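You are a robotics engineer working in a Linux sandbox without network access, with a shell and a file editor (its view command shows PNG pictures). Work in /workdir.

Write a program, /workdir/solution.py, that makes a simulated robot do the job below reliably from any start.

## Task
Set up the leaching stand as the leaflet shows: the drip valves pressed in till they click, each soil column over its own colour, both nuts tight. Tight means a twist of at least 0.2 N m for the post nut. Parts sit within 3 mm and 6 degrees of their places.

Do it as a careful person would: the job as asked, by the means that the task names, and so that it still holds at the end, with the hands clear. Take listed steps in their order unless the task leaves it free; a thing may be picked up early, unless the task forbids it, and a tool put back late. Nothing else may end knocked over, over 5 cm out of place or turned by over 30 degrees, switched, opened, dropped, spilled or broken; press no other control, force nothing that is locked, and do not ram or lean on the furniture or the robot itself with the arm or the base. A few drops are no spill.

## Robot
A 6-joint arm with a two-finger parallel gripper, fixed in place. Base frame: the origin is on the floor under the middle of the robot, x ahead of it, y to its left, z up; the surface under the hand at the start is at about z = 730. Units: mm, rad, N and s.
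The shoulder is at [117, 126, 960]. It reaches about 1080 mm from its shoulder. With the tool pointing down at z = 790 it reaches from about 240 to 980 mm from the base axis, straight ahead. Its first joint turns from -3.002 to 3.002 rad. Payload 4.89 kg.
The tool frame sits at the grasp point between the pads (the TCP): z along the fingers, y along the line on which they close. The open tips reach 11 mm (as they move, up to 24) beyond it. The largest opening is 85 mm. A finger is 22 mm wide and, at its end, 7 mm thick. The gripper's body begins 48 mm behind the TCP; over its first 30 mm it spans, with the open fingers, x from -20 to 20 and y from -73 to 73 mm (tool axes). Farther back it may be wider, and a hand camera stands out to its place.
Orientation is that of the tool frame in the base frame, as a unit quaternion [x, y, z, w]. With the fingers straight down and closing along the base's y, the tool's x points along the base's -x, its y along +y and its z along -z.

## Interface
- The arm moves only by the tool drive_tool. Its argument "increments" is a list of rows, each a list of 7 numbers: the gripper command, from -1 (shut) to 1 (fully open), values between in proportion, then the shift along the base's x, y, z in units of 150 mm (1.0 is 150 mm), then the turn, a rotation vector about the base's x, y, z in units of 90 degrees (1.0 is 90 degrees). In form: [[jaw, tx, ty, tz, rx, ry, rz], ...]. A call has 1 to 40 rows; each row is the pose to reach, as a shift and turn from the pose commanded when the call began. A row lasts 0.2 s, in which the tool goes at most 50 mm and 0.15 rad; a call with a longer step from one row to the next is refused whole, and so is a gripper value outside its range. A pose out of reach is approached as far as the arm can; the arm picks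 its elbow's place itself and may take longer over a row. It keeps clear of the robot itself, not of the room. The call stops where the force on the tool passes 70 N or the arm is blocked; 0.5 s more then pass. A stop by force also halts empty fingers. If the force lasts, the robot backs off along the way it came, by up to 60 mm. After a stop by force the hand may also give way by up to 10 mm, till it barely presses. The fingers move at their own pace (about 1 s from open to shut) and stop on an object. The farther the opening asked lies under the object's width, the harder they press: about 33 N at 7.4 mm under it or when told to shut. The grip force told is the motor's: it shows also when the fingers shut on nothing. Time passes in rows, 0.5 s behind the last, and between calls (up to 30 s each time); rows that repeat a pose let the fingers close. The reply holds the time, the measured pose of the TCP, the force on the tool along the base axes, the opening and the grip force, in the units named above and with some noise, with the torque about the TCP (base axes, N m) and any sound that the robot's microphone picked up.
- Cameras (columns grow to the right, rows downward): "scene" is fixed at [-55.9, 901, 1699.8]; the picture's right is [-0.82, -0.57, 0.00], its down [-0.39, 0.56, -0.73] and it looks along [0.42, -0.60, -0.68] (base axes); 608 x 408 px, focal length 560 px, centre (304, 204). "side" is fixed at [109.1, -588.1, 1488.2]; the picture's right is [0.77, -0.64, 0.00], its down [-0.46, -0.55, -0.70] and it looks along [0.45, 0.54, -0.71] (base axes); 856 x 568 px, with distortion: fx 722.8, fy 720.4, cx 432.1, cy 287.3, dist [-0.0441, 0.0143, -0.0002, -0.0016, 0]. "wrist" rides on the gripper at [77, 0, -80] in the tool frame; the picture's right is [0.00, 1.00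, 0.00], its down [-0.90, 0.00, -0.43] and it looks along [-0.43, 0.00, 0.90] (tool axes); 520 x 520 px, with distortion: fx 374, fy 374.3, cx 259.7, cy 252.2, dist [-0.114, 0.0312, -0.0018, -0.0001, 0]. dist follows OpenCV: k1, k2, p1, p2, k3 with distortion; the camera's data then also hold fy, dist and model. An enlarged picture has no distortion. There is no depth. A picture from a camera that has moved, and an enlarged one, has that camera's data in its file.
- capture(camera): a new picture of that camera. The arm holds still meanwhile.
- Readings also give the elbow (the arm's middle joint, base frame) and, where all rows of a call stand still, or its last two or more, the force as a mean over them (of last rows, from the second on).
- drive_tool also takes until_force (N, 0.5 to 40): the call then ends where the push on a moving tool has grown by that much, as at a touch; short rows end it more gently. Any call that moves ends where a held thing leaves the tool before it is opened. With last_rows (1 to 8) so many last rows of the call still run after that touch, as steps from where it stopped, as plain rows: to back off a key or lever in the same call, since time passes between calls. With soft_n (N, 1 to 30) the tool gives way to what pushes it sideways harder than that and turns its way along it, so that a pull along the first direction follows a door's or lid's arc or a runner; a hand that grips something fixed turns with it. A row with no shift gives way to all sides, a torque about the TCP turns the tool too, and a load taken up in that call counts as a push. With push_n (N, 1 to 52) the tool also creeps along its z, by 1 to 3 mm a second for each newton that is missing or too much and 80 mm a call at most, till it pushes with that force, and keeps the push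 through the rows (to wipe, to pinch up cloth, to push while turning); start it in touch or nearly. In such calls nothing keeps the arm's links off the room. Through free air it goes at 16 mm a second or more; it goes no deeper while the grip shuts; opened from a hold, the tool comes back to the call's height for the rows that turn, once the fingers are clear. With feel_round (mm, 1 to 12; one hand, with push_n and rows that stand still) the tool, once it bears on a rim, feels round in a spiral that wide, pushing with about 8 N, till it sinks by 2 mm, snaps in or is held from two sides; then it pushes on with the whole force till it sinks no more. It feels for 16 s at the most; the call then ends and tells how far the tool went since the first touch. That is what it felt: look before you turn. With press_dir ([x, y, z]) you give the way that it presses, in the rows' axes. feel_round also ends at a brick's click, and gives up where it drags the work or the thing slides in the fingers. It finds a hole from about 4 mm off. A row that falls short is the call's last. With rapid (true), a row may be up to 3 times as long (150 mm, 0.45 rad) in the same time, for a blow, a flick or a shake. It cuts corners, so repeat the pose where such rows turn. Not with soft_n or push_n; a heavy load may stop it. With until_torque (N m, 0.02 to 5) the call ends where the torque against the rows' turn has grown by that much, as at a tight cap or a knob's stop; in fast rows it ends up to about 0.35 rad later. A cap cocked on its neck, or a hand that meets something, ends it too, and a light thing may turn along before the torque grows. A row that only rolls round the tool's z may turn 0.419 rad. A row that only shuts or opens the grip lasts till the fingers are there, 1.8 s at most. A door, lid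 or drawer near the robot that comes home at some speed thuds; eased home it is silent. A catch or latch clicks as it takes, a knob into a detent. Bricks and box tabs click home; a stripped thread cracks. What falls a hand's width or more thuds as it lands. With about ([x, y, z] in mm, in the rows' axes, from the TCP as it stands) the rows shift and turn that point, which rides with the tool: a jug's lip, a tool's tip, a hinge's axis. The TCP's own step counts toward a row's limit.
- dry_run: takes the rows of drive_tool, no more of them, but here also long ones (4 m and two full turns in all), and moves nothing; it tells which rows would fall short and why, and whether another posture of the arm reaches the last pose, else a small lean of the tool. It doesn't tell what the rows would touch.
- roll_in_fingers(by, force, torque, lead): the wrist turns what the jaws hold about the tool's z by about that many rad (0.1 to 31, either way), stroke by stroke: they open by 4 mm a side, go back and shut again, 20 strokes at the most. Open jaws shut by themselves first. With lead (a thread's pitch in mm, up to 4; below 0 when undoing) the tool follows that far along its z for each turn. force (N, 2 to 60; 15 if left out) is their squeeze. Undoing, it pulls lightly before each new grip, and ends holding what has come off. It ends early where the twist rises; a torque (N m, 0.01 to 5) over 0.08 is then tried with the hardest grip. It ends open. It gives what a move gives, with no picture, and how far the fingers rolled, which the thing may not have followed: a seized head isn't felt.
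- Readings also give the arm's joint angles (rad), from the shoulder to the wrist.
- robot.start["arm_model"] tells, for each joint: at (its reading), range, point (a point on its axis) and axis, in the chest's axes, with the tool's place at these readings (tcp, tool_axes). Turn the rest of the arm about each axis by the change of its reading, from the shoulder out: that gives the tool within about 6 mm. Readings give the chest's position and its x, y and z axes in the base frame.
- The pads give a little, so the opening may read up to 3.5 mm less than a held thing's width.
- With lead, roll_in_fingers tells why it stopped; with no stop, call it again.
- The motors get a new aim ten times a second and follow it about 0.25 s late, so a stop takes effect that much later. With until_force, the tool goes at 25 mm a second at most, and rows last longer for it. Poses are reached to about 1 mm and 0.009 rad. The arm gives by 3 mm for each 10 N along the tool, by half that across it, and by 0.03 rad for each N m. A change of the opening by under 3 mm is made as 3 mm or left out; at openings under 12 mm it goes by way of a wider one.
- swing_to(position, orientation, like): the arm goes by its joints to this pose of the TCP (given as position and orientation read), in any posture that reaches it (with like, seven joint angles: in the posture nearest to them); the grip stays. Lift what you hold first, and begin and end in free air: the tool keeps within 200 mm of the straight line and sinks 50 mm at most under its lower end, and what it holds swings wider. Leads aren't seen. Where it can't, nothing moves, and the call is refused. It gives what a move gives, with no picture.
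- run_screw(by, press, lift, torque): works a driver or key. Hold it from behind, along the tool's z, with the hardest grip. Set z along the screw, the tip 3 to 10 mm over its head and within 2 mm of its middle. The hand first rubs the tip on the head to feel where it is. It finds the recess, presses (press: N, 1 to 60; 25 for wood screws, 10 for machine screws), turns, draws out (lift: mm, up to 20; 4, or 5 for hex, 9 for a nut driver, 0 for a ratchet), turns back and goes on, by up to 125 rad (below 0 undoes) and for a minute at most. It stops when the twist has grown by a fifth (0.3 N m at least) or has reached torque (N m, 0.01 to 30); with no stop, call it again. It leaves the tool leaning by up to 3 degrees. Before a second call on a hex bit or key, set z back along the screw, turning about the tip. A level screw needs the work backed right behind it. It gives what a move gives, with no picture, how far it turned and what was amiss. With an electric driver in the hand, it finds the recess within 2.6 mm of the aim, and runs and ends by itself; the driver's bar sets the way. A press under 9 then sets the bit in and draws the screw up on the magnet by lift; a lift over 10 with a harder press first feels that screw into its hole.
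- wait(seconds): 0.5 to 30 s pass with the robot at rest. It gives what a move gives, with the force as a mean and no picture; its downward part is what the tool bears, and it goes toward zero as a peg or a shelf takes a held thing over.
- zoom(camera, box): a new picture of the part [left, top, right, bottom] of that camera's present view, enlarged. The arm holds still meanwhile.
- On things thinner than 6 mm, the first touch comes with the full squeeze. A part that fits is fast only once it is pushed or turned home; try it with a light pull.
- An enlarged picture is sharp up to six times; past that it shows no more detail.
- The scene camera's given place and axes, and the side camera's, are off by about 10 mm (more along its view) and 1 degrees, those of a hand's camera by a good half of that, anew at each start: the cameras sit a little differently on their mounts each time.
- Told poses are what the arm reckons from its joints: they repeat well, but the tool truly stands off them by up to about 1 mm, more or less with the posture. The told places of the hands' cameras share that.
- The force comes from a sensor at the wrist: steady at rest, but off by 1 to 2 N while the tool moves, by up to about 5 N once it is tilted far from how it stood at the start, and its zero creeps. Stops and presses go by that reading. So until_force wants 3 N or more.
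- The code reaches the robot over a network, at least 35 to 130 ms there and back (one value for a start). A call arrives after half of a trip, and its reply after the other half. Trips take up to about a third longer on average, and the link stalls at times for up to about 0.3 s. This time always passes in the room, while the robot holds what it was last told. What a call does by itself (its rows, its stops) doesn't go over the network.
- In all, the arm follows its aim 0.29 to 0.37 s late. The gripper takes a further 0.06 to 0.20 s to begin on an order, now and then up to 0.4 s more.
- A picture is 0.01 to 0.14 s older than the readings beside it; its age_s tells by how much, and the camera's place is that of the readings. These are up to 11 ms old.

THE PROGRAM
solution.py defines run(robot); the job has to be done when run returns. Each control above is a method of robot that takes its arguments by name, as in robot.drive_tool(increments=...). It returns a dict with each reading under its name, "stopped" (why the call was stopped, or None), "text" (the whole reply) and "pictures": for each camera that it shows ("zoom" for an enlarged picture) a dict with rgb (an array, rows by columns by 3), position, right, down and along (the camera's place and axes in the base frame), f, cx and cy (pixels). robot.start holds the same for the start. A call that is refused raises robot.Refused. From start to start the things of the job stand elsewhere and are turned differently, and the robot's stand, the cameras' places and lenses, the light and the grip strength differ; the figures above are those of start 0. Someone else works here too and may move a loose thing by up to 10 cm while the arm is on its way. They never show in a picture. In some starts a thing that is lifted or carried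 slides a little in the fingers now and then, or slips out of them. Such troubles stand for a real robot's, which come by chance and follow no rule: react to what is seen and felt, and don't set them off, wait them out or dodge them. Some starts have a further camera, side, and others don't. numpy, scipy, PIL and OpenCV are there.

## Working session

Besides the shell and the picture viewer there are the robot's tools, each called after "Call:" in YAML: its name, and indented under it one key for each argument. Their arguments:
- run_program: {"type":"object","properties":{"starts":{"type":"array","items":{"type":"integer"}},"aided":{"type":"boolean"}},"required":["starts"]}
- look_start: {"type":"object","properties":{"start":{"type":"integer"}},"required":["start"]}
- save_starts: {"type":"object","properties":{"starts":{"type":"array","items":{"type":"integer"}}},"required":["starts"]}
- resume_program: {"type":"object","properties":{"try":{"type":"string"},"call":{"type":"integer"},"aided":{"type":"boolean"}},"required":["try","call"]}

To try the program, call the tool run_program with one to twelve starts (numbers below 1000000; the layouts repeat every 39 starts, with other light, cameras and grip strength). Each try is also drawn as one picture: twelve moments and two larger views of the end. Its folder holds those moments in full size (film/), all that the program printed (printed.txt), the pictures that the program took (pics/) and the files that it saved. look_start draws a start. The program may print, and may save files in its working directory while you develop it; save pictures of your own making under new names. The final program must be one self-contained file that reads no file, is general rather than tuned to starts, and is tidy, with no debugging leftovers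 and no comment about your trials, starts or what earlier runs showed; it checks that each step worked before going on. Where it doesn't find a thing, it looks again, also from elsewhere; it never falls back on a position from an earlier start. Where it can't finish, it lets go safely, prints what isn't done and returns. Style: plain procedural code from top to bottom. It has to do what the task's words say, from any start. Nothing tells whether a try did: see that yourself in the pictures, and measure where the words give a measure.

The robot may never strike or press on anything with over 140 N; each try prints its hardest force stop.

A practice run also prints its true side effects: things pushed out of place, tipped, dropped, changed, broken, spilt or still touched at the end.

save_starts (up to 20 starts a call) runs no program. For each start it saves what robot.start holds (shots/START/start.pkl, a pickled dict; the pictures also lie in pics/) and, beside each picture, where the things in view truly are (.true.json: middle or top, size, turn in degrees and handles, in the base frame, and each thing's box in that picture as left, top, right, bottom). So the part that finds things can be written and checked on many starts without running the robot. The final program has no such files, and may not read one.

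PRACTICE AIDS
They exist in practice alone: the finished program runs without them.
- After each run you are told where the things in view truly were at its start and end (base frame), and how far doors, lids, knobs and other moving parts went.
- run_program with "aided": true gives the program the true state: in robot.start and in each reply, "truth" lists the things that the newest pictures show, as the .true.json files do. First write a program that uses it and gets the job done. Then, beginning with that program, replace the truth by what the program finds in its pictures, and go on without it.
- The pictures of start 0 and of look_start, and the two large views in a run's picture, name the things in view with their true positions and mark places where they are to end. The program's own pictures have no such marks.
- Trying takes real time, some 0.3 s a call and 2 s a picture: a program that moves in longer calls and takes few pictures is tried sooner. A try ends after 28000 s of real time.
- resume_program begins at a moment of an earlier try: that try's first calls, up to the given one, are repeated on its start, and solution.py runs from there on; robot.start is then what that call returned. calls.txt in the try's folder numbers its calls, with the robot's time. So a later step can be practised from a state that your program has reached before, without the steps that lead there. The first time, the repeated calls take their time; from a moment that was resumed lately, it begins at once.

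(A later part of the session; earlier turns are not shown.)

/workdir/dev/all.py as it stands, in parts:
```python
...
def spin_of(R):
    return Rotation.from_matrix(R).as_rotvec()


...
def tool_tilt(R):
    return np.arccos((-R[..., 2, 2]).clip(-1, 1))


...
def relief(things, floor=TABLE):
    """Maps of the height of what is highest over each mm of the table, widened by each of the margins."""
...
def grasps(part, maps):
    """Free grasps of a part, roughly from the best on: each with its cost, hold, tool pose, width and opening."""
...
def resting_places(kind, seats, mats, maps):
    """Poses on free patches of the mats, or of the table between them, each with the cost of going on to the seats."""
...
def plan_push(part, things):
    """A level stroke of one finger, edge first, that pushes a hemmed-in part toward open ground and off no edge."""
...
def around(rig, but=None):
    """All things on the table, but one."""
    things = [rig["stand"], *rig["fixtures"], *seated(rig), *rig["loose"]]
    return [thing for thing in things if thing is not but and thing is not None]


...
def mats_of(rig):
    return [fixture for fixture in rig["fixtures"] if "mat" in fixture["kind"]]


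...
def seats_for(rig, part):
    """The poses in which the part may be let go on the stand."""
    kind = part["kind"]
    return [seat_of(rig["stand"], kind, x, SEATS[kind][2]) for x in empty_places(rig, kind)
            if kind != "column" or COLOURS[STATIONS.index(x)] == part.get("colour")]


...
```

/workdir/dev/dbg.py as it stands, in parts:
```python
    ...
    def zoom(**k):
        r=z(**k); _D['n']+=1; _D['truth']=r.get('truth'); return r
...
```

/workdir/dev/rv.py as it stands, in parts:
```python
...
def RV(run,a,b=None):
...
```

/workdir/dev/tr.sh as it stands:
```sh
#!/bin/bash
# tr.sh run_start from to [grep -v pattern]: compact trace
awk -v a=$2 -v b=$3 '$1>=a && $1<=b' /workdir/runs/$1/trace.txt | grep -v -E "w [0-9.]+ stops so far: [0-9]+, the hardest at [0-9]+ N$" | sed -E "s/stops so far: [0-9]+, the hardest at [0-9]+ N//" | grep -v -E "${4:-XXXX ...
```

```bash
cd /workdir && head -10 runs/022_start17/printed.txt | cut -c1-190; cat dev/rv.py; ls -la pics/m.png
```

```text
s [536.1, 2.0, 873.5] F [0.5, -0.6, 1.7] T [0.1, 0.19, -0.01] 36.0 stopped in row 9: the force on [] [('leaching', [535.0, 2.0, 807.0], None), ('valve ba', [536.0, 2.0, 855.0], None)]
d [536.2, 1.9, 873.5] F [-3.37, 0.62, 2.55] T [-0.11, 0.22, -0.29] 36.0 None [] [('leaching', [535.0, 2.0, 808.0], None), ('valve ba', [536.0, 2.0, 855.0], None)]
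d [536.2, 1.9, 873.5] F [-4.09, 0.91, 5.15] T [-0.09, 0.25, -0.27] 36.0 None [] [('leaching', [535.0, 2.0, 808.0], None), ('valve ba', [536.0, 2.0, 855.0], None)]
d [536.2, 1.8, 873.5] F [-4.71, 1.07, 7.72] T [-0.09, 0.31, -0.29] 36.0 None [] [('leaching', [535.0, 2.0, 808.0], None), ('valve ba', [536.0, 2.0, 855.0], None)]
d [536.2, 1.8, 873.4] F [-5.35, 1.24, 10.27] T [-0.09, 0.34, -0.29] 36.0 None [] [('leaching', [535.0, 2.0, 808.0], None), ('valve ba', [536.0, 2.0, 855.0], None)]
d [536.2, 1.8, 873.4] F [-5.97, 1.4, 12.76] T [-0.01, 0.35, -0.31] 36.0 None [] [('leaching', [535.0, 2.0, 808.0], None), ('valve ba', [536.0, 2.0, 855.0], None)]
d [536.2, 1.8, 873.4] F [-6.57, 1.57, 15.34] T [-0.03, 0.34, -0.29] 36.0 None [] [('leaching', [535.0, 2.0, 808.0], None), ('valve ba', [536.0, 2.0, 855.0], None)]
d [536.2, 1.8, 873.3] F [-7.19, 1.75, 17.89] T [-0.03, 0.36, -0.3] 36.0 None [] [('leaching', [535.0, 2.0, 808.0], None), ('valve ba', [536.0, 2.0, 855.0], None)]
d [536.2, 1.8, 873.3] F [-7.79, 1.91, 20.38] T [0.0, 0.37, -0.3] 36.0 None [] [('leaching', [535.0, 2.0, 808.0], None), ('valve ba', [536.0, 2.0, 855.0], None)]
d [536.2, 1.8, 873.2] F [-8.43, 2.06, 22.94] T [-0.01, 0.39, -0.32] 36.0 None [] [('leaching', [535.0, 2.0, 808.0], None), ('valve ba', [536.0, 2.0, 855.0], None)]
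from lib import *
def unstrip(o):
    if isinstance(o,dict):
        d={k:unstrip(v) if k!='shape' else v for k,v in o.items()}
        if d.get('kind') in SHAPES: d['shape']=SHAPES[d['kind']]
        if 'taken_at' in d and 'width' not in d: d['width']=grip_width(d['kind'])
        return d
    if isinstance(o,list): return [unstrip(v) for v in o]
    return o
def RV(run,a,b=None):
    "views of a run between two call numbers, each with rig and truth"
    out=[]
    for f in sorted(glob.glob(f'/workdir/runs/{run}/v*.pkl')):
        n=int(os.path.basename(f)[1:-4])
        if a<=n<=(b or a):
            d=unstrip(pickle.load(open(f,'rb'))); v=d['view']; A=v['told_axes']
            w=make_view(dict(rgb=cv2.imdecode(v['rgb'],1),f=v['f'],cx=v['centre'][0],cy=v['centre'][1],position=v['told_eye'],right=A[:,0],down=A[:,1],along=A[:,2]),d['rig']['error'])
            out.append(dict(w,veils=v['veils'],white=v['white'],rig=d['rig'],truth=d['truth'],n=n))
    return out
def show(views,cols=4,s=0.6,marks=True):
    ims=[]
    for v in views:
        r=v['rig']; T=around(r)+([carried(r)] if r['held'] else []) if marks else []
        im=overlay(v,T,s,T); cv2.putText(im,str(v['n']),(3,15),0,.5,(0,255,255)); ims.append(im)
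    tile(ims,min(cols,len(ims)))
if __name__=='__main__':
    V=[]
    for a in sys.argv[1:]:
        if 'start' in a: run=a
        else: V+=RV(run,*map(int,a.split('-')))
    show(V,int(os.environ.get('C',4)),float(os.environ.get('S',.6)),os.environ.get('M','1')=='1')
def RG(run,n):
    "the last saved state of a run at or before call n"
    f=[f for f in sorted(glob.glob(f'/workdir/runs/{run}/rig*.pkl')) if int(os.path.basename(f)[3:-4])<=n][-1]
    return unstrip(pickle.load(open(f,'rb')))
-rw-r--r-- 1 agent agent 880623 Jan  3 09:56 pics/m.png
```

View /workdir/pics/m.png

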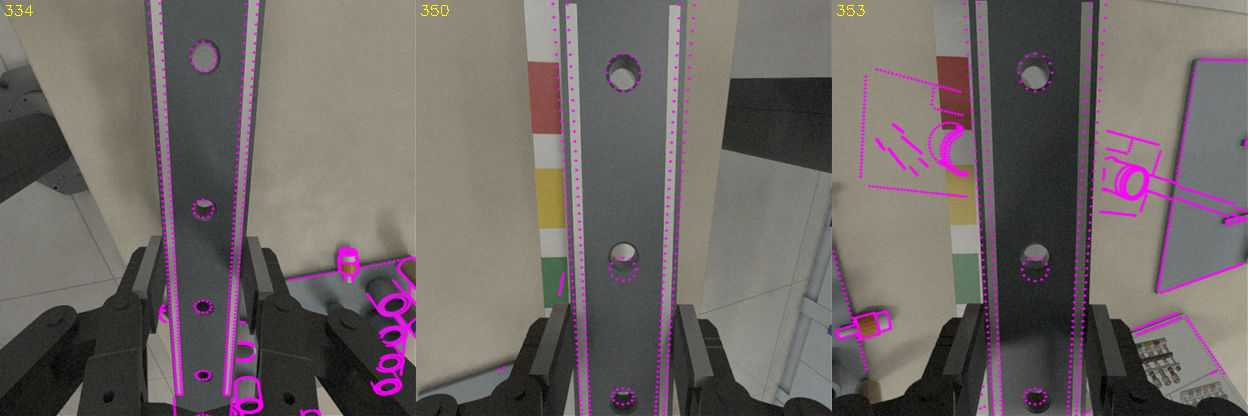

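```bash
cat > /workdir/solution.py <<'EOF'
import numpy as np
from scipy.spatial.transform import Rotation as Ro
np.set_printoptions(precision=2,suppress=True)
def run(robot):
    g=-1
    def show(tag,r):
        R=Ro.from_quat(r['orientation']).as_matrix()
        print(tag,r['position'],R[:2,2]*57.3,'%.2f'%(np.arctan2(R[1,0],R[0,0])*57.3),'F',r.get('mean force',r['contact_force']),'T',r['ft_torque'],[t['centre'] for t in (r.get('truth') or []) if 'stand' in t['name']])
    show('s',robot.start)
    r=robot.drive_tool(increments=[[g,0,0,0,0,0,0]]*4); show('rest',r)
    for k in range(8):
        F=np.array(r['mean force']); T=np.array(r['ft_torque'])
        d=np.r_[0.15*F[:2],0]; w=0.03*T*(0,0,1)*0.3
        r=robot.drive_tool(increments=[[g,*(d/150),*(w/1.571)]]*4); show('relax',r)
    for k in range(6):
        r=robot.drive_tool(increments=[[g,0,0,-1.5/150,0,0,0]]*4); show('d',r)
        if r['contact_force'][2]>25: break
EOF
```

```text
(no output)
```

Call:
resume_program:
  try: "021_start17"
  call: 339
  aided: true

```text
start 17: the program ran to its end; ended at 601 s after 15 calls; force stops 0; side effects: leach valve bar is still touched; picture: runs/023_start17/film.png
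truly, at the start (base frame, mm): leaching stand middle [537.0, 1.0, 807.0], turned -104.0 degrees; collecting vial middle [535.0, 227.0, 765.0], turned -112.0 degrees; collecting vial middle [540.0, 279.0, 765.0], turned 115.0 degrees; collecting vial middle [693.0, 164.0, 745.0], turned -180.0 degrees; collecting vial middle [411.0, 228.0, 744.0], turned 91.0 degrees; valve bar middle [595.0, 337.0, 751.0], turned 1.0 degrees; guide bar middle [594.0, 407.0, 750.0], turned 1.0 degrees; red soil column middle [595.0, -402.0, 779.0], turned 7.0 degrees; reservoir cup middle [522.0, -245.0, 758.0], turned -42.0 degrees; yellow soil column middle [738.0, -183.0, 779.0], turned -36.0 degrees; reservoir cup middle [510.0, -366.0, 758.0], turned -89.0 degrees; green soil column middle [650.0, -234.0, 779.0], turned -130.0 degrees; reservoir cup middle [793.0, -310.0, 748.0], turned -89.0 degrees; blue soil column middle [732.0, -240.0, 779.0], turned -58.0 degrees; reservoir cup middle [469.0, -465.0, 748.0], turned -177.0 degrees; drip valve middle [656.0, -344.0, 748.0], turned -78.0 degrees
truly, at the end (base frame, mm): leaching stand middle [535.0, 2.0, 807.0], turned -105.0 degrees; collecting vial middle [529.0, -25.0, 766.0], turned 74.0 degrees; collecting vial middle [543.0, 29.0, 766.0], turned -38.0 degrees; collecting vial middle [515.0, -78.0, 766.0], turned -159.0 degrees; collecting vial middle [557.0, 82.0, 766.0], turned 148.0 degrees; valve bar middle [536.0, 2.0, 854.0], turned -105.0 degrees; guide bar middle [594.0, 407.0, 750.0], turned 1.0 degrees; red soil column middle [595.0, -402.0, 779.0], turned 7.0 degrees; reservoir cup middle [522.0, -245.0, 758.0], turned -42.0 degrees; yellow soil column middle [738.0, -183.0, 779.0], turned -36.0 degrees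; reservoir cup middle [793.0, -310.0, 748.0], turned -89.0 degrees; blue soil column middle [732.0, -240.0, 779.0], turned -58.0 degrees; reservoir cup middle [469.0, -465.0, 748.0], turned -177.0 degrees; drip valve middle [671.0, -173.0, 741.0], turned 90.0 degrees; drip valve middle [608.0, -279.0, 748.0], turned -18.0 degrees; post nut middle [440.0, -196.0, 742.0], turned 72.0 degrees
s [536.1, 2.0, 873.5] [-0.25 -0.05] 75.95 F [0.5, -0.6, 1.7] T [0.1, 0.19, -0.01] [[535.0, 2.0, 807.0]]
rest [536.3, 1.8, 874.0] [-0.37  0.29] 76.04 F [-2.43, 0.24, 1.28] T [-0.1, 0.13, -0.23] [[535.0, 2.0, 807.0]]
relax [536.0, 1.9, 874.0] [-0.12  0.34] 76.11 F [-0.63, 0.34, 1.55] T [-0.12, 0.15, -0.18] [[535.0, 2.0, 807.0]]
relax [536.2, 1.9, 873.8] [-0.14  0.18] 76.04 F [-0.09, 1.15, 0.84] T [-0.02, 0.12, -0.07] [[535.0, 2.0, 807.0]]
relax [536.2, 1.9, 873.8] [-0.14  0.18] 76.04 F [0.26, 0.35, 0.66] T [-0.04, 0.12, -0.09] [[535.0, 2.0, 807.0]]
relax [536.2, 1.9, 873.8] [-0.14  0.18] 76.04 F [0.23, 0.31, 0.6] T [0.0, 0.13, -0.06] [[535.0, 2.0, 807.0]]
relax [536.2, 1.9, 873.8] [-0.14  0.18] 76.04 F [0.2, 0.33, 0.6] T [0.0, 0.09, -0.09] [[535.0, 2.0, 807.0]]
relax [536.2, 1.9, 873.7] [-0.14  0.18] 76.04 F [0.19, 0.33, 0.59] T [-0.05, 0.1, -0.06] [[535.0, 2.0, 807.0]]
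relax [536.2, 1.9, 873.7] [-0.14  0.18] 76.04 F [0.18, 0.34, 0.58] T [-0.02, 0.1, -0.08] [[535.0, 2.0, 807.0]]
relax [536.2, 1.9, 873.7] [-0.14  0.18] 76.04 F [0.13, 0.33, 0.57] T [-0.04, 0.1, -0.09] [[535.0, 2.0, 807.0]]
d [536.1, 1.9, 873.4] [-0.14  0.18] 75.88 F [-0.52, 0.21, 3.41] T [0.01, 0.11, -0.11] [[535.0, 2.0, 807.0]]
d [536.1, 1.9, 873.4] [-0.21  0.27] 75.88 F [-3.41, -1.46, 7.22] T [0.08, 0.17, -0.12] [[535.0, 2.0, 807.0]]
d [536.1, 1.9, 873.4] [-0.21  0.27] 75.88 F [-4.62, -1.06, 12.26] T [0.0, 0.19, -0.13] [[535.0, 2.0, 807.0]]
d [536.1, 1.9, 873.3] [-0.21  0.27] 75.88 F [-5.25, -0.88, 14.9] T [0.1, 0.21, -0.14] [[535.0, 2.0, 807.0]]
d [536.1, 1.9, 873.2] [-0.21  0.27] 75.79 F [-6.47, -0.52, 19.88] T [0.04, 0.24, -0.14] [[535.0, 2.0, 807.0]]
d [536.0, 2.0, 873.1] [-0.21  0.27] 75.79 F [-7.23, -0.3, 22.27] T [0.08, 0.27, -0.17] [[535.0, 2.0, 807.0]]
```

```bash
cat > /workdir/solution.py <<'EOF'
import numpy as np
from scipy.spatial.transform import Rotation as Ro
np.set_printoptions(precision=2,suppress=True)
def run(robot):
    g=-1
    f=open('o.txt','w')
    def show(tag,r):
        R=Ro.from_quat(r['orientation']).as_matrix()
        print(tag,r['position'],R[:2,2]*57.3,'%.2f'%(np.arctan2(R[1,0],R[0,0])*57.3),'F',np.array(r.get('mean force',r['contact_force']))@R,'T',np.array(r['ft_torque'])@R,[t['centre'] for t in (r.get('truth') or []) if 'stand' in t['name']],file=f,flush=True)
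    show('s',robot.start)
    R=Ro.from_quat(robot.start['orientation']).as_matrix()
    r=robot.drive_tool(increments=[[g,0,0,-3/150,0,0,0]]*4); show('rest',r)
    for ax,a in ((0,1.0),(1,0.5),(2,0.5)):
        for s in (1,1,-1,-1,-1,-1,1,1):
            r=robot.drive_tool(increments=[[g,0,0,0,*(R[:,ax]*s*a/90)]]*4,about=[0,0,-19]); show('w%d %d'%(ax,s),r)
    for k in range(3):
        r=robot.drive_tool(increments=[[g,0,0,-1.5/150,0,0,0]]*4); show('d',r)
EOF
```

```text
(no output)
```

Call:
resume_program:
  try: "021_start17"
  call: 339
  aided: true

```text
start 17: the program ran to its end; ended at 620 s after 28 calls; force stops 0; side effects: leach valve bar is still touched; picture: runs/024_start17/film.png
truly, at the start (base frame, mm): leaching stand middle [537.0, 1.0, 807.0], turned -104.0 degrees; collecting vial middle [535.0, 227.0, 765.0], turned -112.0 degrees; collecting vial middle [540.0, 279.0, 765.0], turned 115.0 degrees; collecting vial middle [693.0, 164.0, 745.0], turned -180.0 degrees; collecting vial middle [411.0, 228.0, 744.0], turned 91.0 degrees; valve bar middle [595.0, 337.0, 751.0], turned 1.0 degrees; guide bar middle [594.0, 407.0, 750.0], turned 1.0 degrees; red soil column middle [595.0, -402.0, 779.0], turned 7.0 degrees; reservoir cup middle [522.0, -245.0, 758.0], turned -42.0 degrees; yellow soil column middle [738.0, -183.0, 779.0], turned -36.0 degrees; reservoir cup middle [510.0, -366.0, 758.0], turned -89.0 degrees; green soil column middle [650.0, -234.0, 779.0], turned -130.0 degrees; reservoir cup middle [793.0, -310.0, 748.0], turned -89.0 degrees; blue soil column middle [732.0, -240.0, 779.0], turned -58.0 degrees; reservoir cup middle [469.0, -465.0, 748.0], turned -177.0 degrees; drip valve middle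 [656.0, -344.0, 748.0], turned -78.0 degrees
truly, at the end (base frame, mm): leaching stand middle [536.0, 1.0, 808.0], turned -105.0 degrees; collecting vial middle [529.0, -26.0, 766.0], turned 74.0 degrees; collecting vial middle [543.0, 28.0, 766.0], turned -38.0 degrees; collecting vial middle [515.0, -78.0, 766.0], turned -159.0 degrees; collecting vial middle [557.0, 82.0, 766.0], turned 148.0 degrees; valve bar middle [536.0, 2.0, 854.0], turned -104.0 degrees; guide bar middle [594.0, 407.0, 750.0], turned 1.0 degrees; red soil column middle [595.0, -402.0, 779.0], turned 7.0 degrees; reservoir cup middle [522.0, -245.0, 758.0], turned -42.0 degrees; yellow soil column middle [738.0, -183.0, 779.0], turned -36.0 degrees; reservoir cup middle [793.0, -310.0, 748.0], turned -89.0 degrees; blue soil column middle [732.0, -240.0, 779.0], turned -58.0 degrees; reservoir cup middle [469.0, -465.0, 748.0], turned -177.0 degrees; drip valve middle [671.0, -173.0, 741.0], turned 90.0 degrees; drip valve middle [608.0, -279.0, 748.0], turned -18.0 degrees; post nut middle [440.0, -196.0, 742.0], turned 72.0 degrees
```

```bash
cd /workdir; cat runs/024_start17/o.txt
```

```text
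s [536.1, 2.0, 873.5] [-0.25 -0.05] 75.95 F [-0.46  0.62 -1.7 ] T [0.21 0.05 0.01] [[535.0, 2.0, 807.0]]
rest [536.2, 1.9, 873.5] [-0.37  0.29] 75.88 F [-0.29 -4.68 -7.64] T [ 0.22 -0.16  0.31] [[535.0, 2.0, 808.0]]
w0 1 [536.5, 1.8, 873.4] [-1.41  0.5 ] 75.78 F [ 0.32 -4.97 -6.31] T [ 0.2  -0.2   0.36] [[535.0, 2.0, 808.0]]
w0 1 [536.6, 1.8, 873.3] [-2.35  0.78] 75.78 F [ 0.2  -5.34 -6.24] T [ 0.16 -0.05  0.34] [[535.0, 2.0, 808.0]]
w0 -1 [536.3, 1.9, 873.3] [-1.48  0.59] 75.78 F [ 0.34 -5.46 -7.39] T [ 0.18 -0.2   0.28] [[535.0, 2.0, 808.0]]
w0 -1 [535.9, 2.1, 873.1] [-0.37  0.29] 75.88 F [ 0.5  -5.81 -7.11] T [ 0.21 -0.23  0.28] [[535.0, 2.0, 808.0]]
w0 -1 [535.6, 2.2, 873.1] [0.41 0.03] 76.04 F [ 0.82 -4.86 -7.55] T [ 0.25 -0.24  0.28] [[535.0, 2.0, 807.0]]
w0 -1 [535.5, 2.2, 873.4] [ 1.06 -0.05] 76.04 F [ 0.55 -5.68 -7.03] T [ 0.22 -0.21  0.28] [[535.0, 2.0, 808.0]]
w0 1 [535.7, 2.2, 873.3] [0.57 0.01] 76.04 F [-0.03 -4.12 -7.43] T [ 0.24 -0.15  0.06] [[535.0, 2.0, 807.0]]
w0 1 [536.0, 2.1, 873.2] [-0.28  0.36] 75.95 F [-0.19 -5.51 -7.01] T [0.08 0.01 0.31] [[535.0, 2.0, 808.0]]
w1 1 [536.1, 1.8, 873.4] [-0.4  0.7] 75.94 F [ 0.38 -5.73 -7.21] T [ 0.13 -0.2   0.28] [[535.0, 2.0, 808.0]]
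w1 1 [536.0, 1.6, 873.4] [-0.16  1.33] 75.94 F [ 1.86 -5.88 -7.43] T [ 0.16 -0.27  0.31] [[535.0, 2.0, 808.0]]
w1 -1 [536.0, 1.6, 873.4] [-0.09  1.24] 75.94 F [ 0.92 -5.98 -7.52] T [0.11 0.14 0.27] [[535.0, 2.0, 808.0]]
w1 -1 [536.0, 1.6, 873.4] [-0.09  1.24] 75.94 F [ 1.01 -5.94 -7.43] T [0.13 0.2  0.28] [[535.0, 2.0, 808.0]]
w1 -1 [536.0, 1.8, 873.3] [-0.08  0.66] 75.95 F [-0.21 -6.02 -7.21] T [0.12 0.28 0.31] [[535.0, 2.0, 808.0]]
w1 -1 [536.1, 2.1, 873.3] [-0.25 -0.05] 75.88 F [-0.3  -6.01 -7.  ] T [0.16 0.24 0.31] [[535.0, 1.0, 808.0]]
w1 1 [536.1, 2.0, 873.3] [-0.41 -0.03] 75.95 F [ 0.2  -5.87 -6.81] T [ 0.18 -0.02  0.28] [[535.0, 1.0, 808.0]]
w1 1 [536.1, 2.0, 873.3] [-0.32  0.04] 75.88 F [ 0.69 -5.94 -7.04] T [ 0.17 -0.23  0.29] [[535.0, 1.0, 808.0]]
w2 1 [536.1, 1.9, 873.3] [-0.53  0.31] 75.88 F [ 0.63 -5.6  -7.2 ] T [ 0.17 -0.33  0.04] [[535.0, 1.0, 808.0]]
w2 1 [536.0, 1.9, 873.2] [-0.44  0.38] 75.78 F [ 0.39 -5.71 -7.32] T [ 0.21 -0.26 -0.24] [[535.0, 1.0, 808.0]]
w2 -1 [536.0, 1.9, 873.2] [-0.28  0.36] 75.78 F [ 0.71 -5.65 -7.53] T [ 0.2  -0.31  0.02] [[535.0, 1.0, 808.0]]
w2 -1 [536.0, 1.9, 873.2] [-0.28  0.36] 75.78 F [ 0.97 -5.76 -7.62] T [ 0.15 -0.29  0.3 ] [[535.0, 1.0, 808.0]]
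w2 -1 [536.1, 1.9, 873.1] [-0.44  0.38] 75.78 F [ 0.56 -5.53 -7.32] T [ 0.14 -0.1   0.59] [[535.0, 1.0, 808.0]]
w2 -1 [536.0, 1.9, 873.2] [-0.19  0.43] 75.88 F [ 1.21 -5.68 -7.61] T [ 0.17 -0.2   0.82] [[536.0, 1.0, 808.0]]
w2 1 [536.1, 1.9, 873.1] [-0.42  0.54] 75.94 F [ 0.7  -5.54 -7.35] T [ 0.17 -0.07  0.59] [[536.0, 1.0, 808.0]]
w2 1 [536.1, 1.9, 873.1] [-0.26  0.52] 75.95 F [ 1.04 -5.54 -7.59] T [ 0.21 -0.3   0.3 ] [[536.0, 1.0, 808.0]]
d [536.1, 1.9, 873.1] [-0.19  0.43] 75.88 F [  1.06  -6.16 -10.12] T [ 0.2  -0.26  0.29] [[536.0, 1.0, 808.0]]
d [536.1, 1.9, 873.1] [-0.19  0.43] 75.88 F [  1.15  -7.38 -15.05] T [ 0.25 -0.28  0.3 ] [[536.0, 1.0, 808.0]]
d [536.1, 1.9, 873.1] [-0.19  0.43] 75.88 F [  1.17  -8.06 -17.7 ] T [ 0.28 -0.24  0.3 ] [[536.0, 1.0, 808.0]]
```

```bash
cat > /workdir/solution.py <<'EOF'
import numpy as np, cv2
from scipy.spatial.transform import Rotation as Ro
np.set_printoptions(precision=2,suppress=True)
def run(robot):
    g=-1
    f=open('o.txt','w')
    def show(tag,r):
        R=Ro.from_quat(r['orientation']).as_matrix()
        print(tag,r['position'],'F',np.array(r.get('mean force',r['contact_force']))@R,'T',np.array(r['ft_torque'])@R,[t['centre'] for t in (r.get('truth') or []) if 'stand' in t['name'] or 'valve bar' in t['name']],[l for l in r['text'].split('\n') if 'heard' in l],file=f,flush=True)
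    show('s',robot.start)
    R=Ro.from_quat(robot.start['orientation']).as_matrix()
    ims=[]
    for cam in ('scene','side','wrist'):
      try:
        c=robot.capture(camera=cam)['pictures'][cam]
        for s in (-1,1):
            P=np.array([536,2,855.])+s*130*R[:,0]-c['position']; z=P@c['along']; u=c['cx']+c['f']*(P@c['right'])/z; v=c['cy']+c['f']*(P@c['down'])/z
            h=25 if cam!='wrist' else 45
            im=robot.zoom(camera=cam,box=[int(u-h),int(v-h),int(u+h),int(v+h)])['pictures']['zoom']['rgb']; ims.append(cv2.resize(im,(400,400)))
      except Exception as e: print(e,file=f)
    cv2.imwrite('z.png',np.hstack(ims)[...,::-1])
    r=robot.drive_tool(increments=[[0.2,0,0,0,0,0,0]]*4); show('open',r)
    r=robot.wait(seconds=2); r=robot.capture(camera='scene'); print([t['centre'] for t in r['truth'] if 'valve bar' in t['name']],file=f)
    r=robot.drive_tool(increments=[[g,0,0,0,0,0,0]]*4); show('shut',r)
    for k in range(9):
        r=robot.drive_tool(increments=[[g,0,0,-2.5/150,0,0,0]]*4); show('d',r)
        if r['contact_force'][2]>50: break
EOF
```

```text
(no output)
```

Call:
resume_program:
  try: "021_start17"
  call: 339
  aided: true

```text
start 17: the program ran to its end; ended at 599 s after 21 calls; force stops 0; side effects: leach valve bar is still touched; picture: runs/025_start17/film.png
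truly, at the start (base frame, mm): leaching stand middle [537.0, 1.0, 807.0], turned -104.0 degrees; collecting vial middle [535.0, 227.0, 765.0], turned -112.0 degrees; collecting vial middle [540.0, 279.0, 765.0], turned 115.0 degrees; collecting vial middle [693.0, 164.0, 745.0], turned -180.0 degrees; collecting vial middle [411.0, 228.0, 744.0], turned 91.0 degrees; valve bar middle [595.0, 337.0, 751.0], turned 1.0 degrees; guide bar middle [594.0, 407.0, 750.0], turned 1.0 degrees; red soil column middle [595.0, -402.0, 779.0], turned 7.0 degrees; reservoir cup middle [522.0, -245.0, 758.0], turned -42.0 degrees; yellow soil column middle [738.0, -183.0, 779.0], turned -36.0 degrees; reservoir cup middle [510.0, -366.0, 758.0], turned -89.0 degrees; green soil column middle [650.0, -234.0, 779.0], turned -130.0 degrees; reservoir cup middle [793.0, -310.0, 748.0], turned -89.0 degrees; blue soil column middle [732.0, -240.0, 779.0], turned -58.0 degrees; reservoir cup middle [469.0, -465.0, 748.0], turned -177.0 degrees; drip valve middle [656.0, -344.0, 748.0], turned -78.0 degrees
truly, at the end (base frame, mm): leaching stand middle [535.0, 2.0, 807.0], turned -105.0 degrees; collecting vial middle [529.0, -25.0, 766.0], turned 74.0 degrees; collecting vial middle [543.0, 28.0, 766.0], turned -38.0 degrees; collecting vial middle [515.0, -78.0, 766.0], turned -159.0 degrees; collecting vial middle [557.0, 82.0, 766.0], turned 148.0 degrees; valve bar middle [536.0, 2.0, 854.0], turned -105.0 degrees; guide bar middle [594.0, 407.0, 750.0], turned 1.0 degrees; red soil column middle [595.0, -402.0, 779.0], turned 7.0 degrees; reservoir cup middle [522.0, -245.0, 758.0], turned -42.0 degrees; yellow soil column middle [738.0, -183.0, 779.0], turned -36.0 degrees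; reservoir cup middle [793.0, -310.0, 748.0], turned -89.0 degrees; blue soil column middle [732.0, -240.0, 779.0], turned -58.0 degrees; reservoir cup middle [469.0, -465.0, 748.0], turned -177.0 degrees; drip valve middle [671.0, -173.0, 741.0], turned 90.0 degrees; drip valve middle [608.0, -279.0, 748.0], turned -18.0 degrees; post nut middle [440.0, -196.0, 742.0], turned 72.0 degrees
```

```bash
cd /workdir; cat runs/025_start17/o.txt; ls runs/025_start17
```

```text
s [536.1, 2.0, 873.5] F [-0.46  0.62 -1.7 ] T [0.21 0.05 0.01] [[535.0, 2.0, 807.0], [536.0, 2.0, 855.0]] []
602 is not a number from 0 to 520
open [537.3, 1.5, 873.6] F [-0.06  0.16 -0.93] T [0.07 0.02 0.01] [[535.0, 2.0, 807.0], [536.0, 2.0, 854.0]] []
[[536.0, 2.0, 854.0]]
shut [536.1, 1.9, 873.2] F [ 0.04 -2.6  -1.63] T [ 0.17 -0.08  0.05] [[535.0, 2.0, 807.0], [536.0, 2.0, 854.0]] []
d [536.1, 1.9, 873.2] F [ 0.19 -4.63 -6.8 ] T [ 0.25 -0.06  0.06] [[535.0, 2.0, 807.0], [536.0, 2.0, 854.0]] []
d [536.1, 1.9, 873.2] F [  0.3   -6.57 -14.38] T [ 0.31 -0.09  0.03] [[535.0, 2.0, 807.0], [536.0, 2.0, 854.0]] []
d [536.0, 2.0, 873.1] F [  0.38  -7.86 -19.35] T [ 0.32 -0.07  0.07] [[535.0, 2.0, 807.0], [536.0, 2.0, 854.0]] []
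d [536.0, 1.9, 872.9] F [  0.49  -9.67 -26.62] T [ 0.41 -0.09  0.15] [[535.0, 2.0, 807.0], [536.0, 2.0, 854.0]] []
d [535.7, 1.9, 870.4] F [ -0.38  -9.81 -27.08] T [0.36 0.08 0.41] [[535.0, 2.0, 808.0], [536.0, 2.0, 854.0]] []
d [535.7, 2.0, 870.3] F [ -0.23 -11.15 -33.5 ] T [0.37 0.06 0.34] [[535.0, 2.0, 807.0], [536.0, 2.0, 854.0]] []
d [535.8, 2.0, 870.0] F [ -0.21 -12.17 -38.28] T [0.41 0.04 0.29] [[535.0, 2.0, 807.0], [536.0, 2.0, 854.0]] []
d [535.8, 2.2, 864.0] F [  0.44  -9.77 -27.91] T [ 0.21 -0.05  0.39] [[535.0, 2.0, 807.0], [536.0, 2.0, 854.0]] []
d [535.8, 2.2, 863.9] F [  0.39 -11.59 -34.84] T [ 0.24 -0.05  0.35] [[535.0, 2.0, 807.0], [536.0, 2.0, 854.0]] []
calls.txt
film
film.png
o.txt
pics
printed.txt
solution.py
z.png
```

View /workdir/runs/025_start17/z.png

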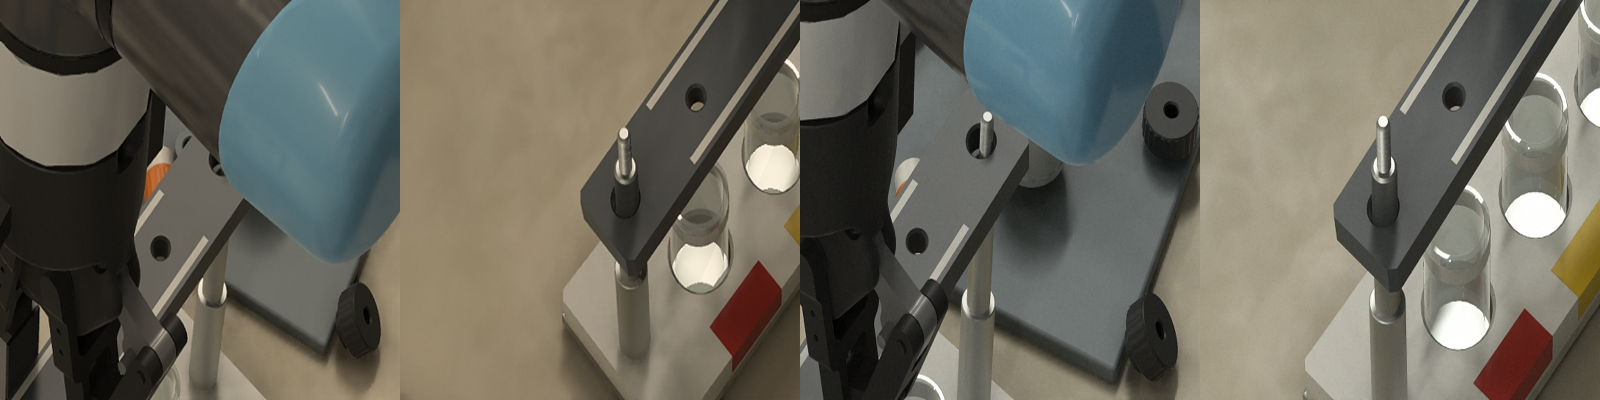

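```bash
cd /workdir && dev/tr.sh 021_start6 335 372 | cut -c1-200; echo; dev/tr.sh 021_start14 370 402 | cut -c1-200; echo;  dev/tr.sh 021_start6 1060 1220 'stop$' | cut -c1-150 | head -70
```

```text
335 load d [0 0 0] rot .0 s0.64 T-
335 insert -> True
337 finish_seat valve -82.5
337 press_valve -82.5
342 . [632.8 -55.7 876.2] F [.9 .1 1.] w .0 stop
356 . [634. -55.3 871.4] F [-7.9 6. 41.6] w .0 stopped in row 3: the force on the tool passed its limit at 70 N (the readings are from after the stop); the commanded pose is now the measured one
364 . [633.7 -55.2 864.5] F [-1.2 -.1 11.1] w .0 heard: snap
365 press_valve -> True

370 finish_seat valve -27.5
370 press_valve -27.5
377 . [665.3 114.5 874.9] F [-.7 -.8 1.9] w .0 stop
391 . [665.9 114.4 863.4] F [-4.8 -1.8 26.] w .0 heard: snap | stopped in row 3: the force on the tool passed its limit at 70 N (the readings are from after the stop); the commanded pose is now the me
391 press_valve -> True
399 seat valve -27.5 [.1 .6 .1] tilt .9 s0.62 T[.5 .3 -.1]
399 fit_one valve

1065 confirm <cup [419.2 -415.6 749.6] ax[-73 9 67] m0.68 s0.68 T[-.2 .6 -.6]>
1065 pick cup {c0.3 p[410.4 -414.5 764.5] tilt17 o54}
1075 pick -> True
1079 load d [.4 0 .4] rot .8 s0.63 T[.4 .5 -.6]
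1079 insert {c1.1 p[562.9 31.1 941.4] tilt29 o50}
1082 load d [-.2 0 -.2] rot .0 s0.63 T[.4 -.1 0]
1086 lower short 3.3 [562.4 31.1 938.4]
1087 load d [-.1 0 -.1] rot .4 s0.63 T[-.5 .8 -.3]
1087 insert -> True
1089 finish_seat cup 27.5
1096 seat cup 27.5 [.1 .5 -.4] tilt .8 s0.63 T[-.6 .3 .4]
1096 fit_one cup
1103 confirm <cup [450.9 -148.5 747.5] ax[-12 99 -2] m0.65 s0.65 T[.1 .5 .5]>
1103 pick cup {c0.9 p[449.4 -136.3 757.7] tilt31 o54}
1113 pick -> True
1118 load d [0 0 0] rot -.0 s0.70 T[.1 .2 -.2]
1118 insert {c1.9 p[516.9 75. 937.2] tilt59 o50}
1120 load d [-.3 0 -.2] rot -.1 s0.70 T[.2 -.4 .1]
1127 lower short 3.0 [517.3 75.4 934.2]
1128 load d [.2 0 .1] rot .0 s0.70 T[-.5 -.4 .1]
1128 insert -> True
1130 finish_seat cup 82.5
1138 seat cup 82.5 [-.2 .5 -.4] tilt .9 s0.61 T[-.7 -.1 .4]
1138 fit_one cup
1144 confirm <cup [788.6 -183.8 747.6] ax[100 -5 -1] m0.69 s0.69 T[.4 -.2 .4]>
1144 make_room cup 
1144 shift_aside cup 
1144 shift_aside -> False
1144 push <cup [788.6 -183.8 747.6] ax[100 -5 -1] m0.69 s0.69 T[.4 -.2 .4]> {c-1.0 p[812.7 -241.5 748.9] tilt0 o70}
1154 search_near [768.6 -182.7 747.8]
1167 confirm LOST <cup [788.6 -183.8 747.6] ax[100 -5 -1] m0.69 s0.69 T[-15.6 9.8 .4]>
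1167 new <cup [773.1 -173.7 747.3] ax[82 -57 -1] m0.60 s0.60 T[-.1 -.3 .7]>
1167 missing {} cpu 1
1167 fit_one cup
1173 confirm <cup [773. -174. 747.6] ax[82 -58 0] m0.67 s0.67 T[0 0 .4]>
1173 make_room cup 
1173 shift_aside cup 
1173 shift_aside -> False
1173 fit_one cup
1181 confirm <cup [773. -173.8 747.7] ax[82 -57 0] m0.65 s0.65 T[0 -.2 .3]>
1181 make_room cup 
1181 shift_aside cup 
1181 shift_aside -> False
1181 fit_one cup
1187 confirm <cup [772.9 -173.8 747.6] ax[82 -57 0] m0.67 s0.67 T[.1 -.2 .4]>
1187 make_room cup 
1187 shift_aside cup 
1187 shift_aside -> False
1187 fit_one cup
1195 confirm <cup [773.1 -173.8 747.7] ax[82 -57 0] m0.69 s0.69 T[-.1 -.2 .3]>
1195 make_room cup 
1195 shift_aside cup 
1195 shift_aside -> False
1195 fit_one cup
1201 confirm <cup [773.1 -174. 747.5] ax[82 -57 0] m0.67 s0.67 T[-.1 0 .5]>
1201 make_room cup 
1201 shift_aside cup 
1201 shift_aside -> False
1201 fit_one cup
1209 confirm <cup [773.4 -174. 747.5] ax[82 -57 0] m0.68 s0.68 T[-.4 0 .5]>
1209 make_room cup 
1209 shift_aside cup 
1209 shift_aside -> False
1209 fit_one cup
1215 confirm <cup [773.2 -173.9 747.6] ax[82 -57 0] m0.67 s0.67 T[-.2 -.1 .4]>
1215 make_room cup 
1215 shift_aside cup 
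1215 shift_aside -> False
```

```bash
cd /workdir && grep -h "heard: snap" runs/021_*/trace.txt | sed -E 's/ +/ /g' | cut -c1-90 | head -40
```

```text
 391 678 . [665.9 114.4 863.4] F [-4.8 -1.8 26. ] w 0.0 heard: snap | stopped in row 3: th
 585 1079 . [610.7 121.6 863.8] F [-3.8 -0.2 14.2] w 0.0 heard: snap
 677 1286 . [775. 102.1 863.6] F [-1.8 -2.1 15.5] w 0.0 heard: snap
 754 1461 . [720.6 109.4 863.6] F [-3.1 -0.3 8.3] w 0.0 heard: snap
 394 740 . [554.3 93.3 863.7] F [-1.1 -2.2 17.9] w 0.0 heard: snap
 481 963 . [663.8 79.2 863.8] F [ 0.2 -1.8 13.7] w 0.0 heard: snap
 558 1164 . [608.8 86.2 864. ] F [-1.5 -0.7 10.8] w 0.0 heard: snap
 827 1981 . [499.7 101. 863.7] F [-0.2 -0.7 11.2] w 0.0 heard: snap
 351 601 . [782.1 36.9 864.9] F [-0.7 0.5 7.5] w 0.0 heard: snap
 454 836 . [680.2 77.6 864. ] F [0.2 0.3 7.4] w 0.0 heard: snap
 542 1040 . [730.4 58.2 863.9] F [-0.6 0.5 13.5] w 0.0 heard: snap
 770 1540 . [833. 16.9 863.9] F [-0.9 2.8 14.3] w 0.0 heard: snap
 355 594 . [743.4 41.1 863.9] F [-1.6 -0.5 9.3] w 0.0 heard: snap
 421 704 . [698.3 8.3 864. ] F [-1.5 -1.3 16.5] w 0.0 heard: snap
 505 909 . [652.8 -22.3 864.2] F [-1.7 0.2 7.8] w 0.0 heard: snap
 682 1404 . [606.9 -53.2 864. ] F [-2.4 0.8 11.3] w 0.0 heard: snap
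 368 681 . [711.9 24.5 864. ] F [-3.6 -1.1 18.8] w 0.0 heard: snap
 423 787 . [709.5 81. 863.8] F [-4.9 0.5 17.8] w 0.0 heard: snap
 498 992 . [708.6 134.5 864.1] F [-1.9 -0.1 7.3] w 0.0 heard: snap
 619 1334 . [706.3 190.4 864. ] F [-2.1 -0.3 10.4] w 0.0 heard: snap
 364 603 . [633.7 -55.2 864.5] F [-1.2 -0.1 11.1] w 0.0 heard: snap
 540 970 . [596.2 -14.8 863.8] F [-1.3 -0.2 13.1] w 0.0 heard: snap
 620 1156 . [560.4 26.1 864.7] F [-0.5 -0.1 7.4] w 0.0 heard: snap
 713 1352 . [523.3 67. 863.7] F [-1.8 0.3 19.6] w 0.0 heard: snap
 359 600 . [620.6 102.5 864. ] F [-1.2 -0.8 7.1] w 0.0 heard: snap
 444 827 . [660.9 64.4 863.2] F [-1.2 0.4 10.7] w 0.0 heard: snap
 537 1029 . [701.7 27.8 863.3] F [-2.1 -0.5 12.9] w 0.0 heard: snap
 625 1226 . [743.9 -7.8 863.2] F [-1.6 1.8 15.3] w 0.0 heard: snap
```

```bash
cd /workdir/dev && C=3 S=0.8 python rv.py 021_start6 1141-1144 1157-1167 && cat > t30.py <<'EOF'
from rv import *
for n in (1144,1173):
    rig=RV('021_start6',n)[0]['rig']; part=[p for p in rig['loose']][0]
    print([(f['kind'],f['p'].round(),np.round(spin_of(f['R'])/DEG)) for f in rig['fixtures']])
    for name,things in (('all',around(rig,part)),('noleaf',[t for t in around(rig,part) if t['kind']!='leaflet']),('nomat',[t for t in around(rig,part) if t['kind']!='holder mat'])):
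        maps=relief(things); G=list(grasps(part,maps)); print(n,name,len(G),[(round(g['cost'],1),int(tool_tilt(g['R'])/DEG),g['R'][:,2].round(2)) for g in G[:4]])
    maps=relief(around(rig,part)); goals=resting_places('cup',seats_for(rig,part),mats_of(rig),maps); print(len(goals),[round(g['cost'],1) for g in goals])
    print(plan_push(part,around(rig,part)))
EOF
python t30.py
```

```text
[('leaflet', array([789.,  45., 731.]), array([ 0., 30., -0.])), ('holder mat', array([ 599., -300.,  730.]), array([ 0.,  0., -0.])), ('rail mat', array([609., 342., 730.]), array([-0., -0., -5.]))]
1144 all 0 []
1144 noleaf 150 [(np.float64(0.6), 14, array([-0.25,  0.01, -0.97])), (np.float64(0.6), 14, array([-0.25,  0.01, -0.97])), (np.float64(0.7), 14, array([-0.25,  0.01, -0.97])), (np.float64(0.8), 14, array([-0.25,  0.01, -0.97]))]
1144 nomat 0 []
36 [np.float64(0.6), np.float64(5.7), np.float64(4.5), np.float64(4.5), np.float64(4.5), np.float64(4.5), np.float64(22.2), np.float64(22.2), np.float64(4.8), np.float64(0.6), np.float64(5.8), np.float64(4.5), np.float64(4.5), np.float64(4.5), np.float64(4.5), np.float64(5.8), np.float64(7.0), np.float64(4.8), np.float64(0.9), np.float64(10.2), np.float64(4.6), np.float64(4.6), np.float64(22.4), np.float64(22.4), np.float64(22.4), np.float64(22.4), np.float64(6.0), np.float64(2.0), np.float64(23.5), np.float64(11.8), np.float64(23.5), np.float64(23.5), np.float64(23.5), np.float64(23.5), np.float64(23.5), np.float64(11.4)]
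{'cost': np.float64(1.3777777777777778), 'p': array([ 812.75, -243.09,  748.46]), 'R': array([[-0.97,  0.26, -0.  ],
       [ 0.26,  0.97, -0.  ],
       [ 0.  , -0.  , -1.  ]]), 'opening': 70, 'shift': array([-23.18,   6.21,   0.  ])}
[('leaflet', array([789.,  45., 731.]), array([ 0., 30., -0.])), ('holder mat', array([ 599., -300.,  730.]), array([ 0.,  0., -0.])), ('rail mat', array([609., 342., 730.]), array([-0., -0., -5.]))]
1173 all 0 []
1173 noleaf 72 [(np.float64(0.7), 30, array([-0.42,  0.29, -0.86])), (np.float64(0.9), 30, array([-0.42,  0.29, -0.86])), (np.float64(1.1), 15, array([-0.22,  0.15, -0.96])), (np.float64(1.2), 30, array([-0.42,  0.29, -0.86]))]
1173 nomat 0 []
36 [np.float64(0.6), np.float64(5.7), np.float64(4.5), np.float64(4.5), np.float64(4.5), np.float64(4.5), np.float64(22.2), np.float64(22.2), np.float64(4.8), np.float64(0.6), np.float64(5.8), np.float64(4.5), np.float64(4.5), np.float64(4.5), np.float64(4.5), np.float64(5.8), np.float64(7.0), np.float64(4.8), np.float64(0.9), np.float64(10.2), np.float64(4.6), np.float64(4.6), np.float64(22.4), np.float64(22.4), np.float64(22.4), np.float64(22.4), np.float64(6.0), np.float64(2.0), np.float64(23.5), np.float64(11.8), np.float64(23.5), np.float64(23.5), np.float64(23.5), np.float64(23.5), np.float64(23.5), np.float64(11.4)]
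{'cost': inf}
```

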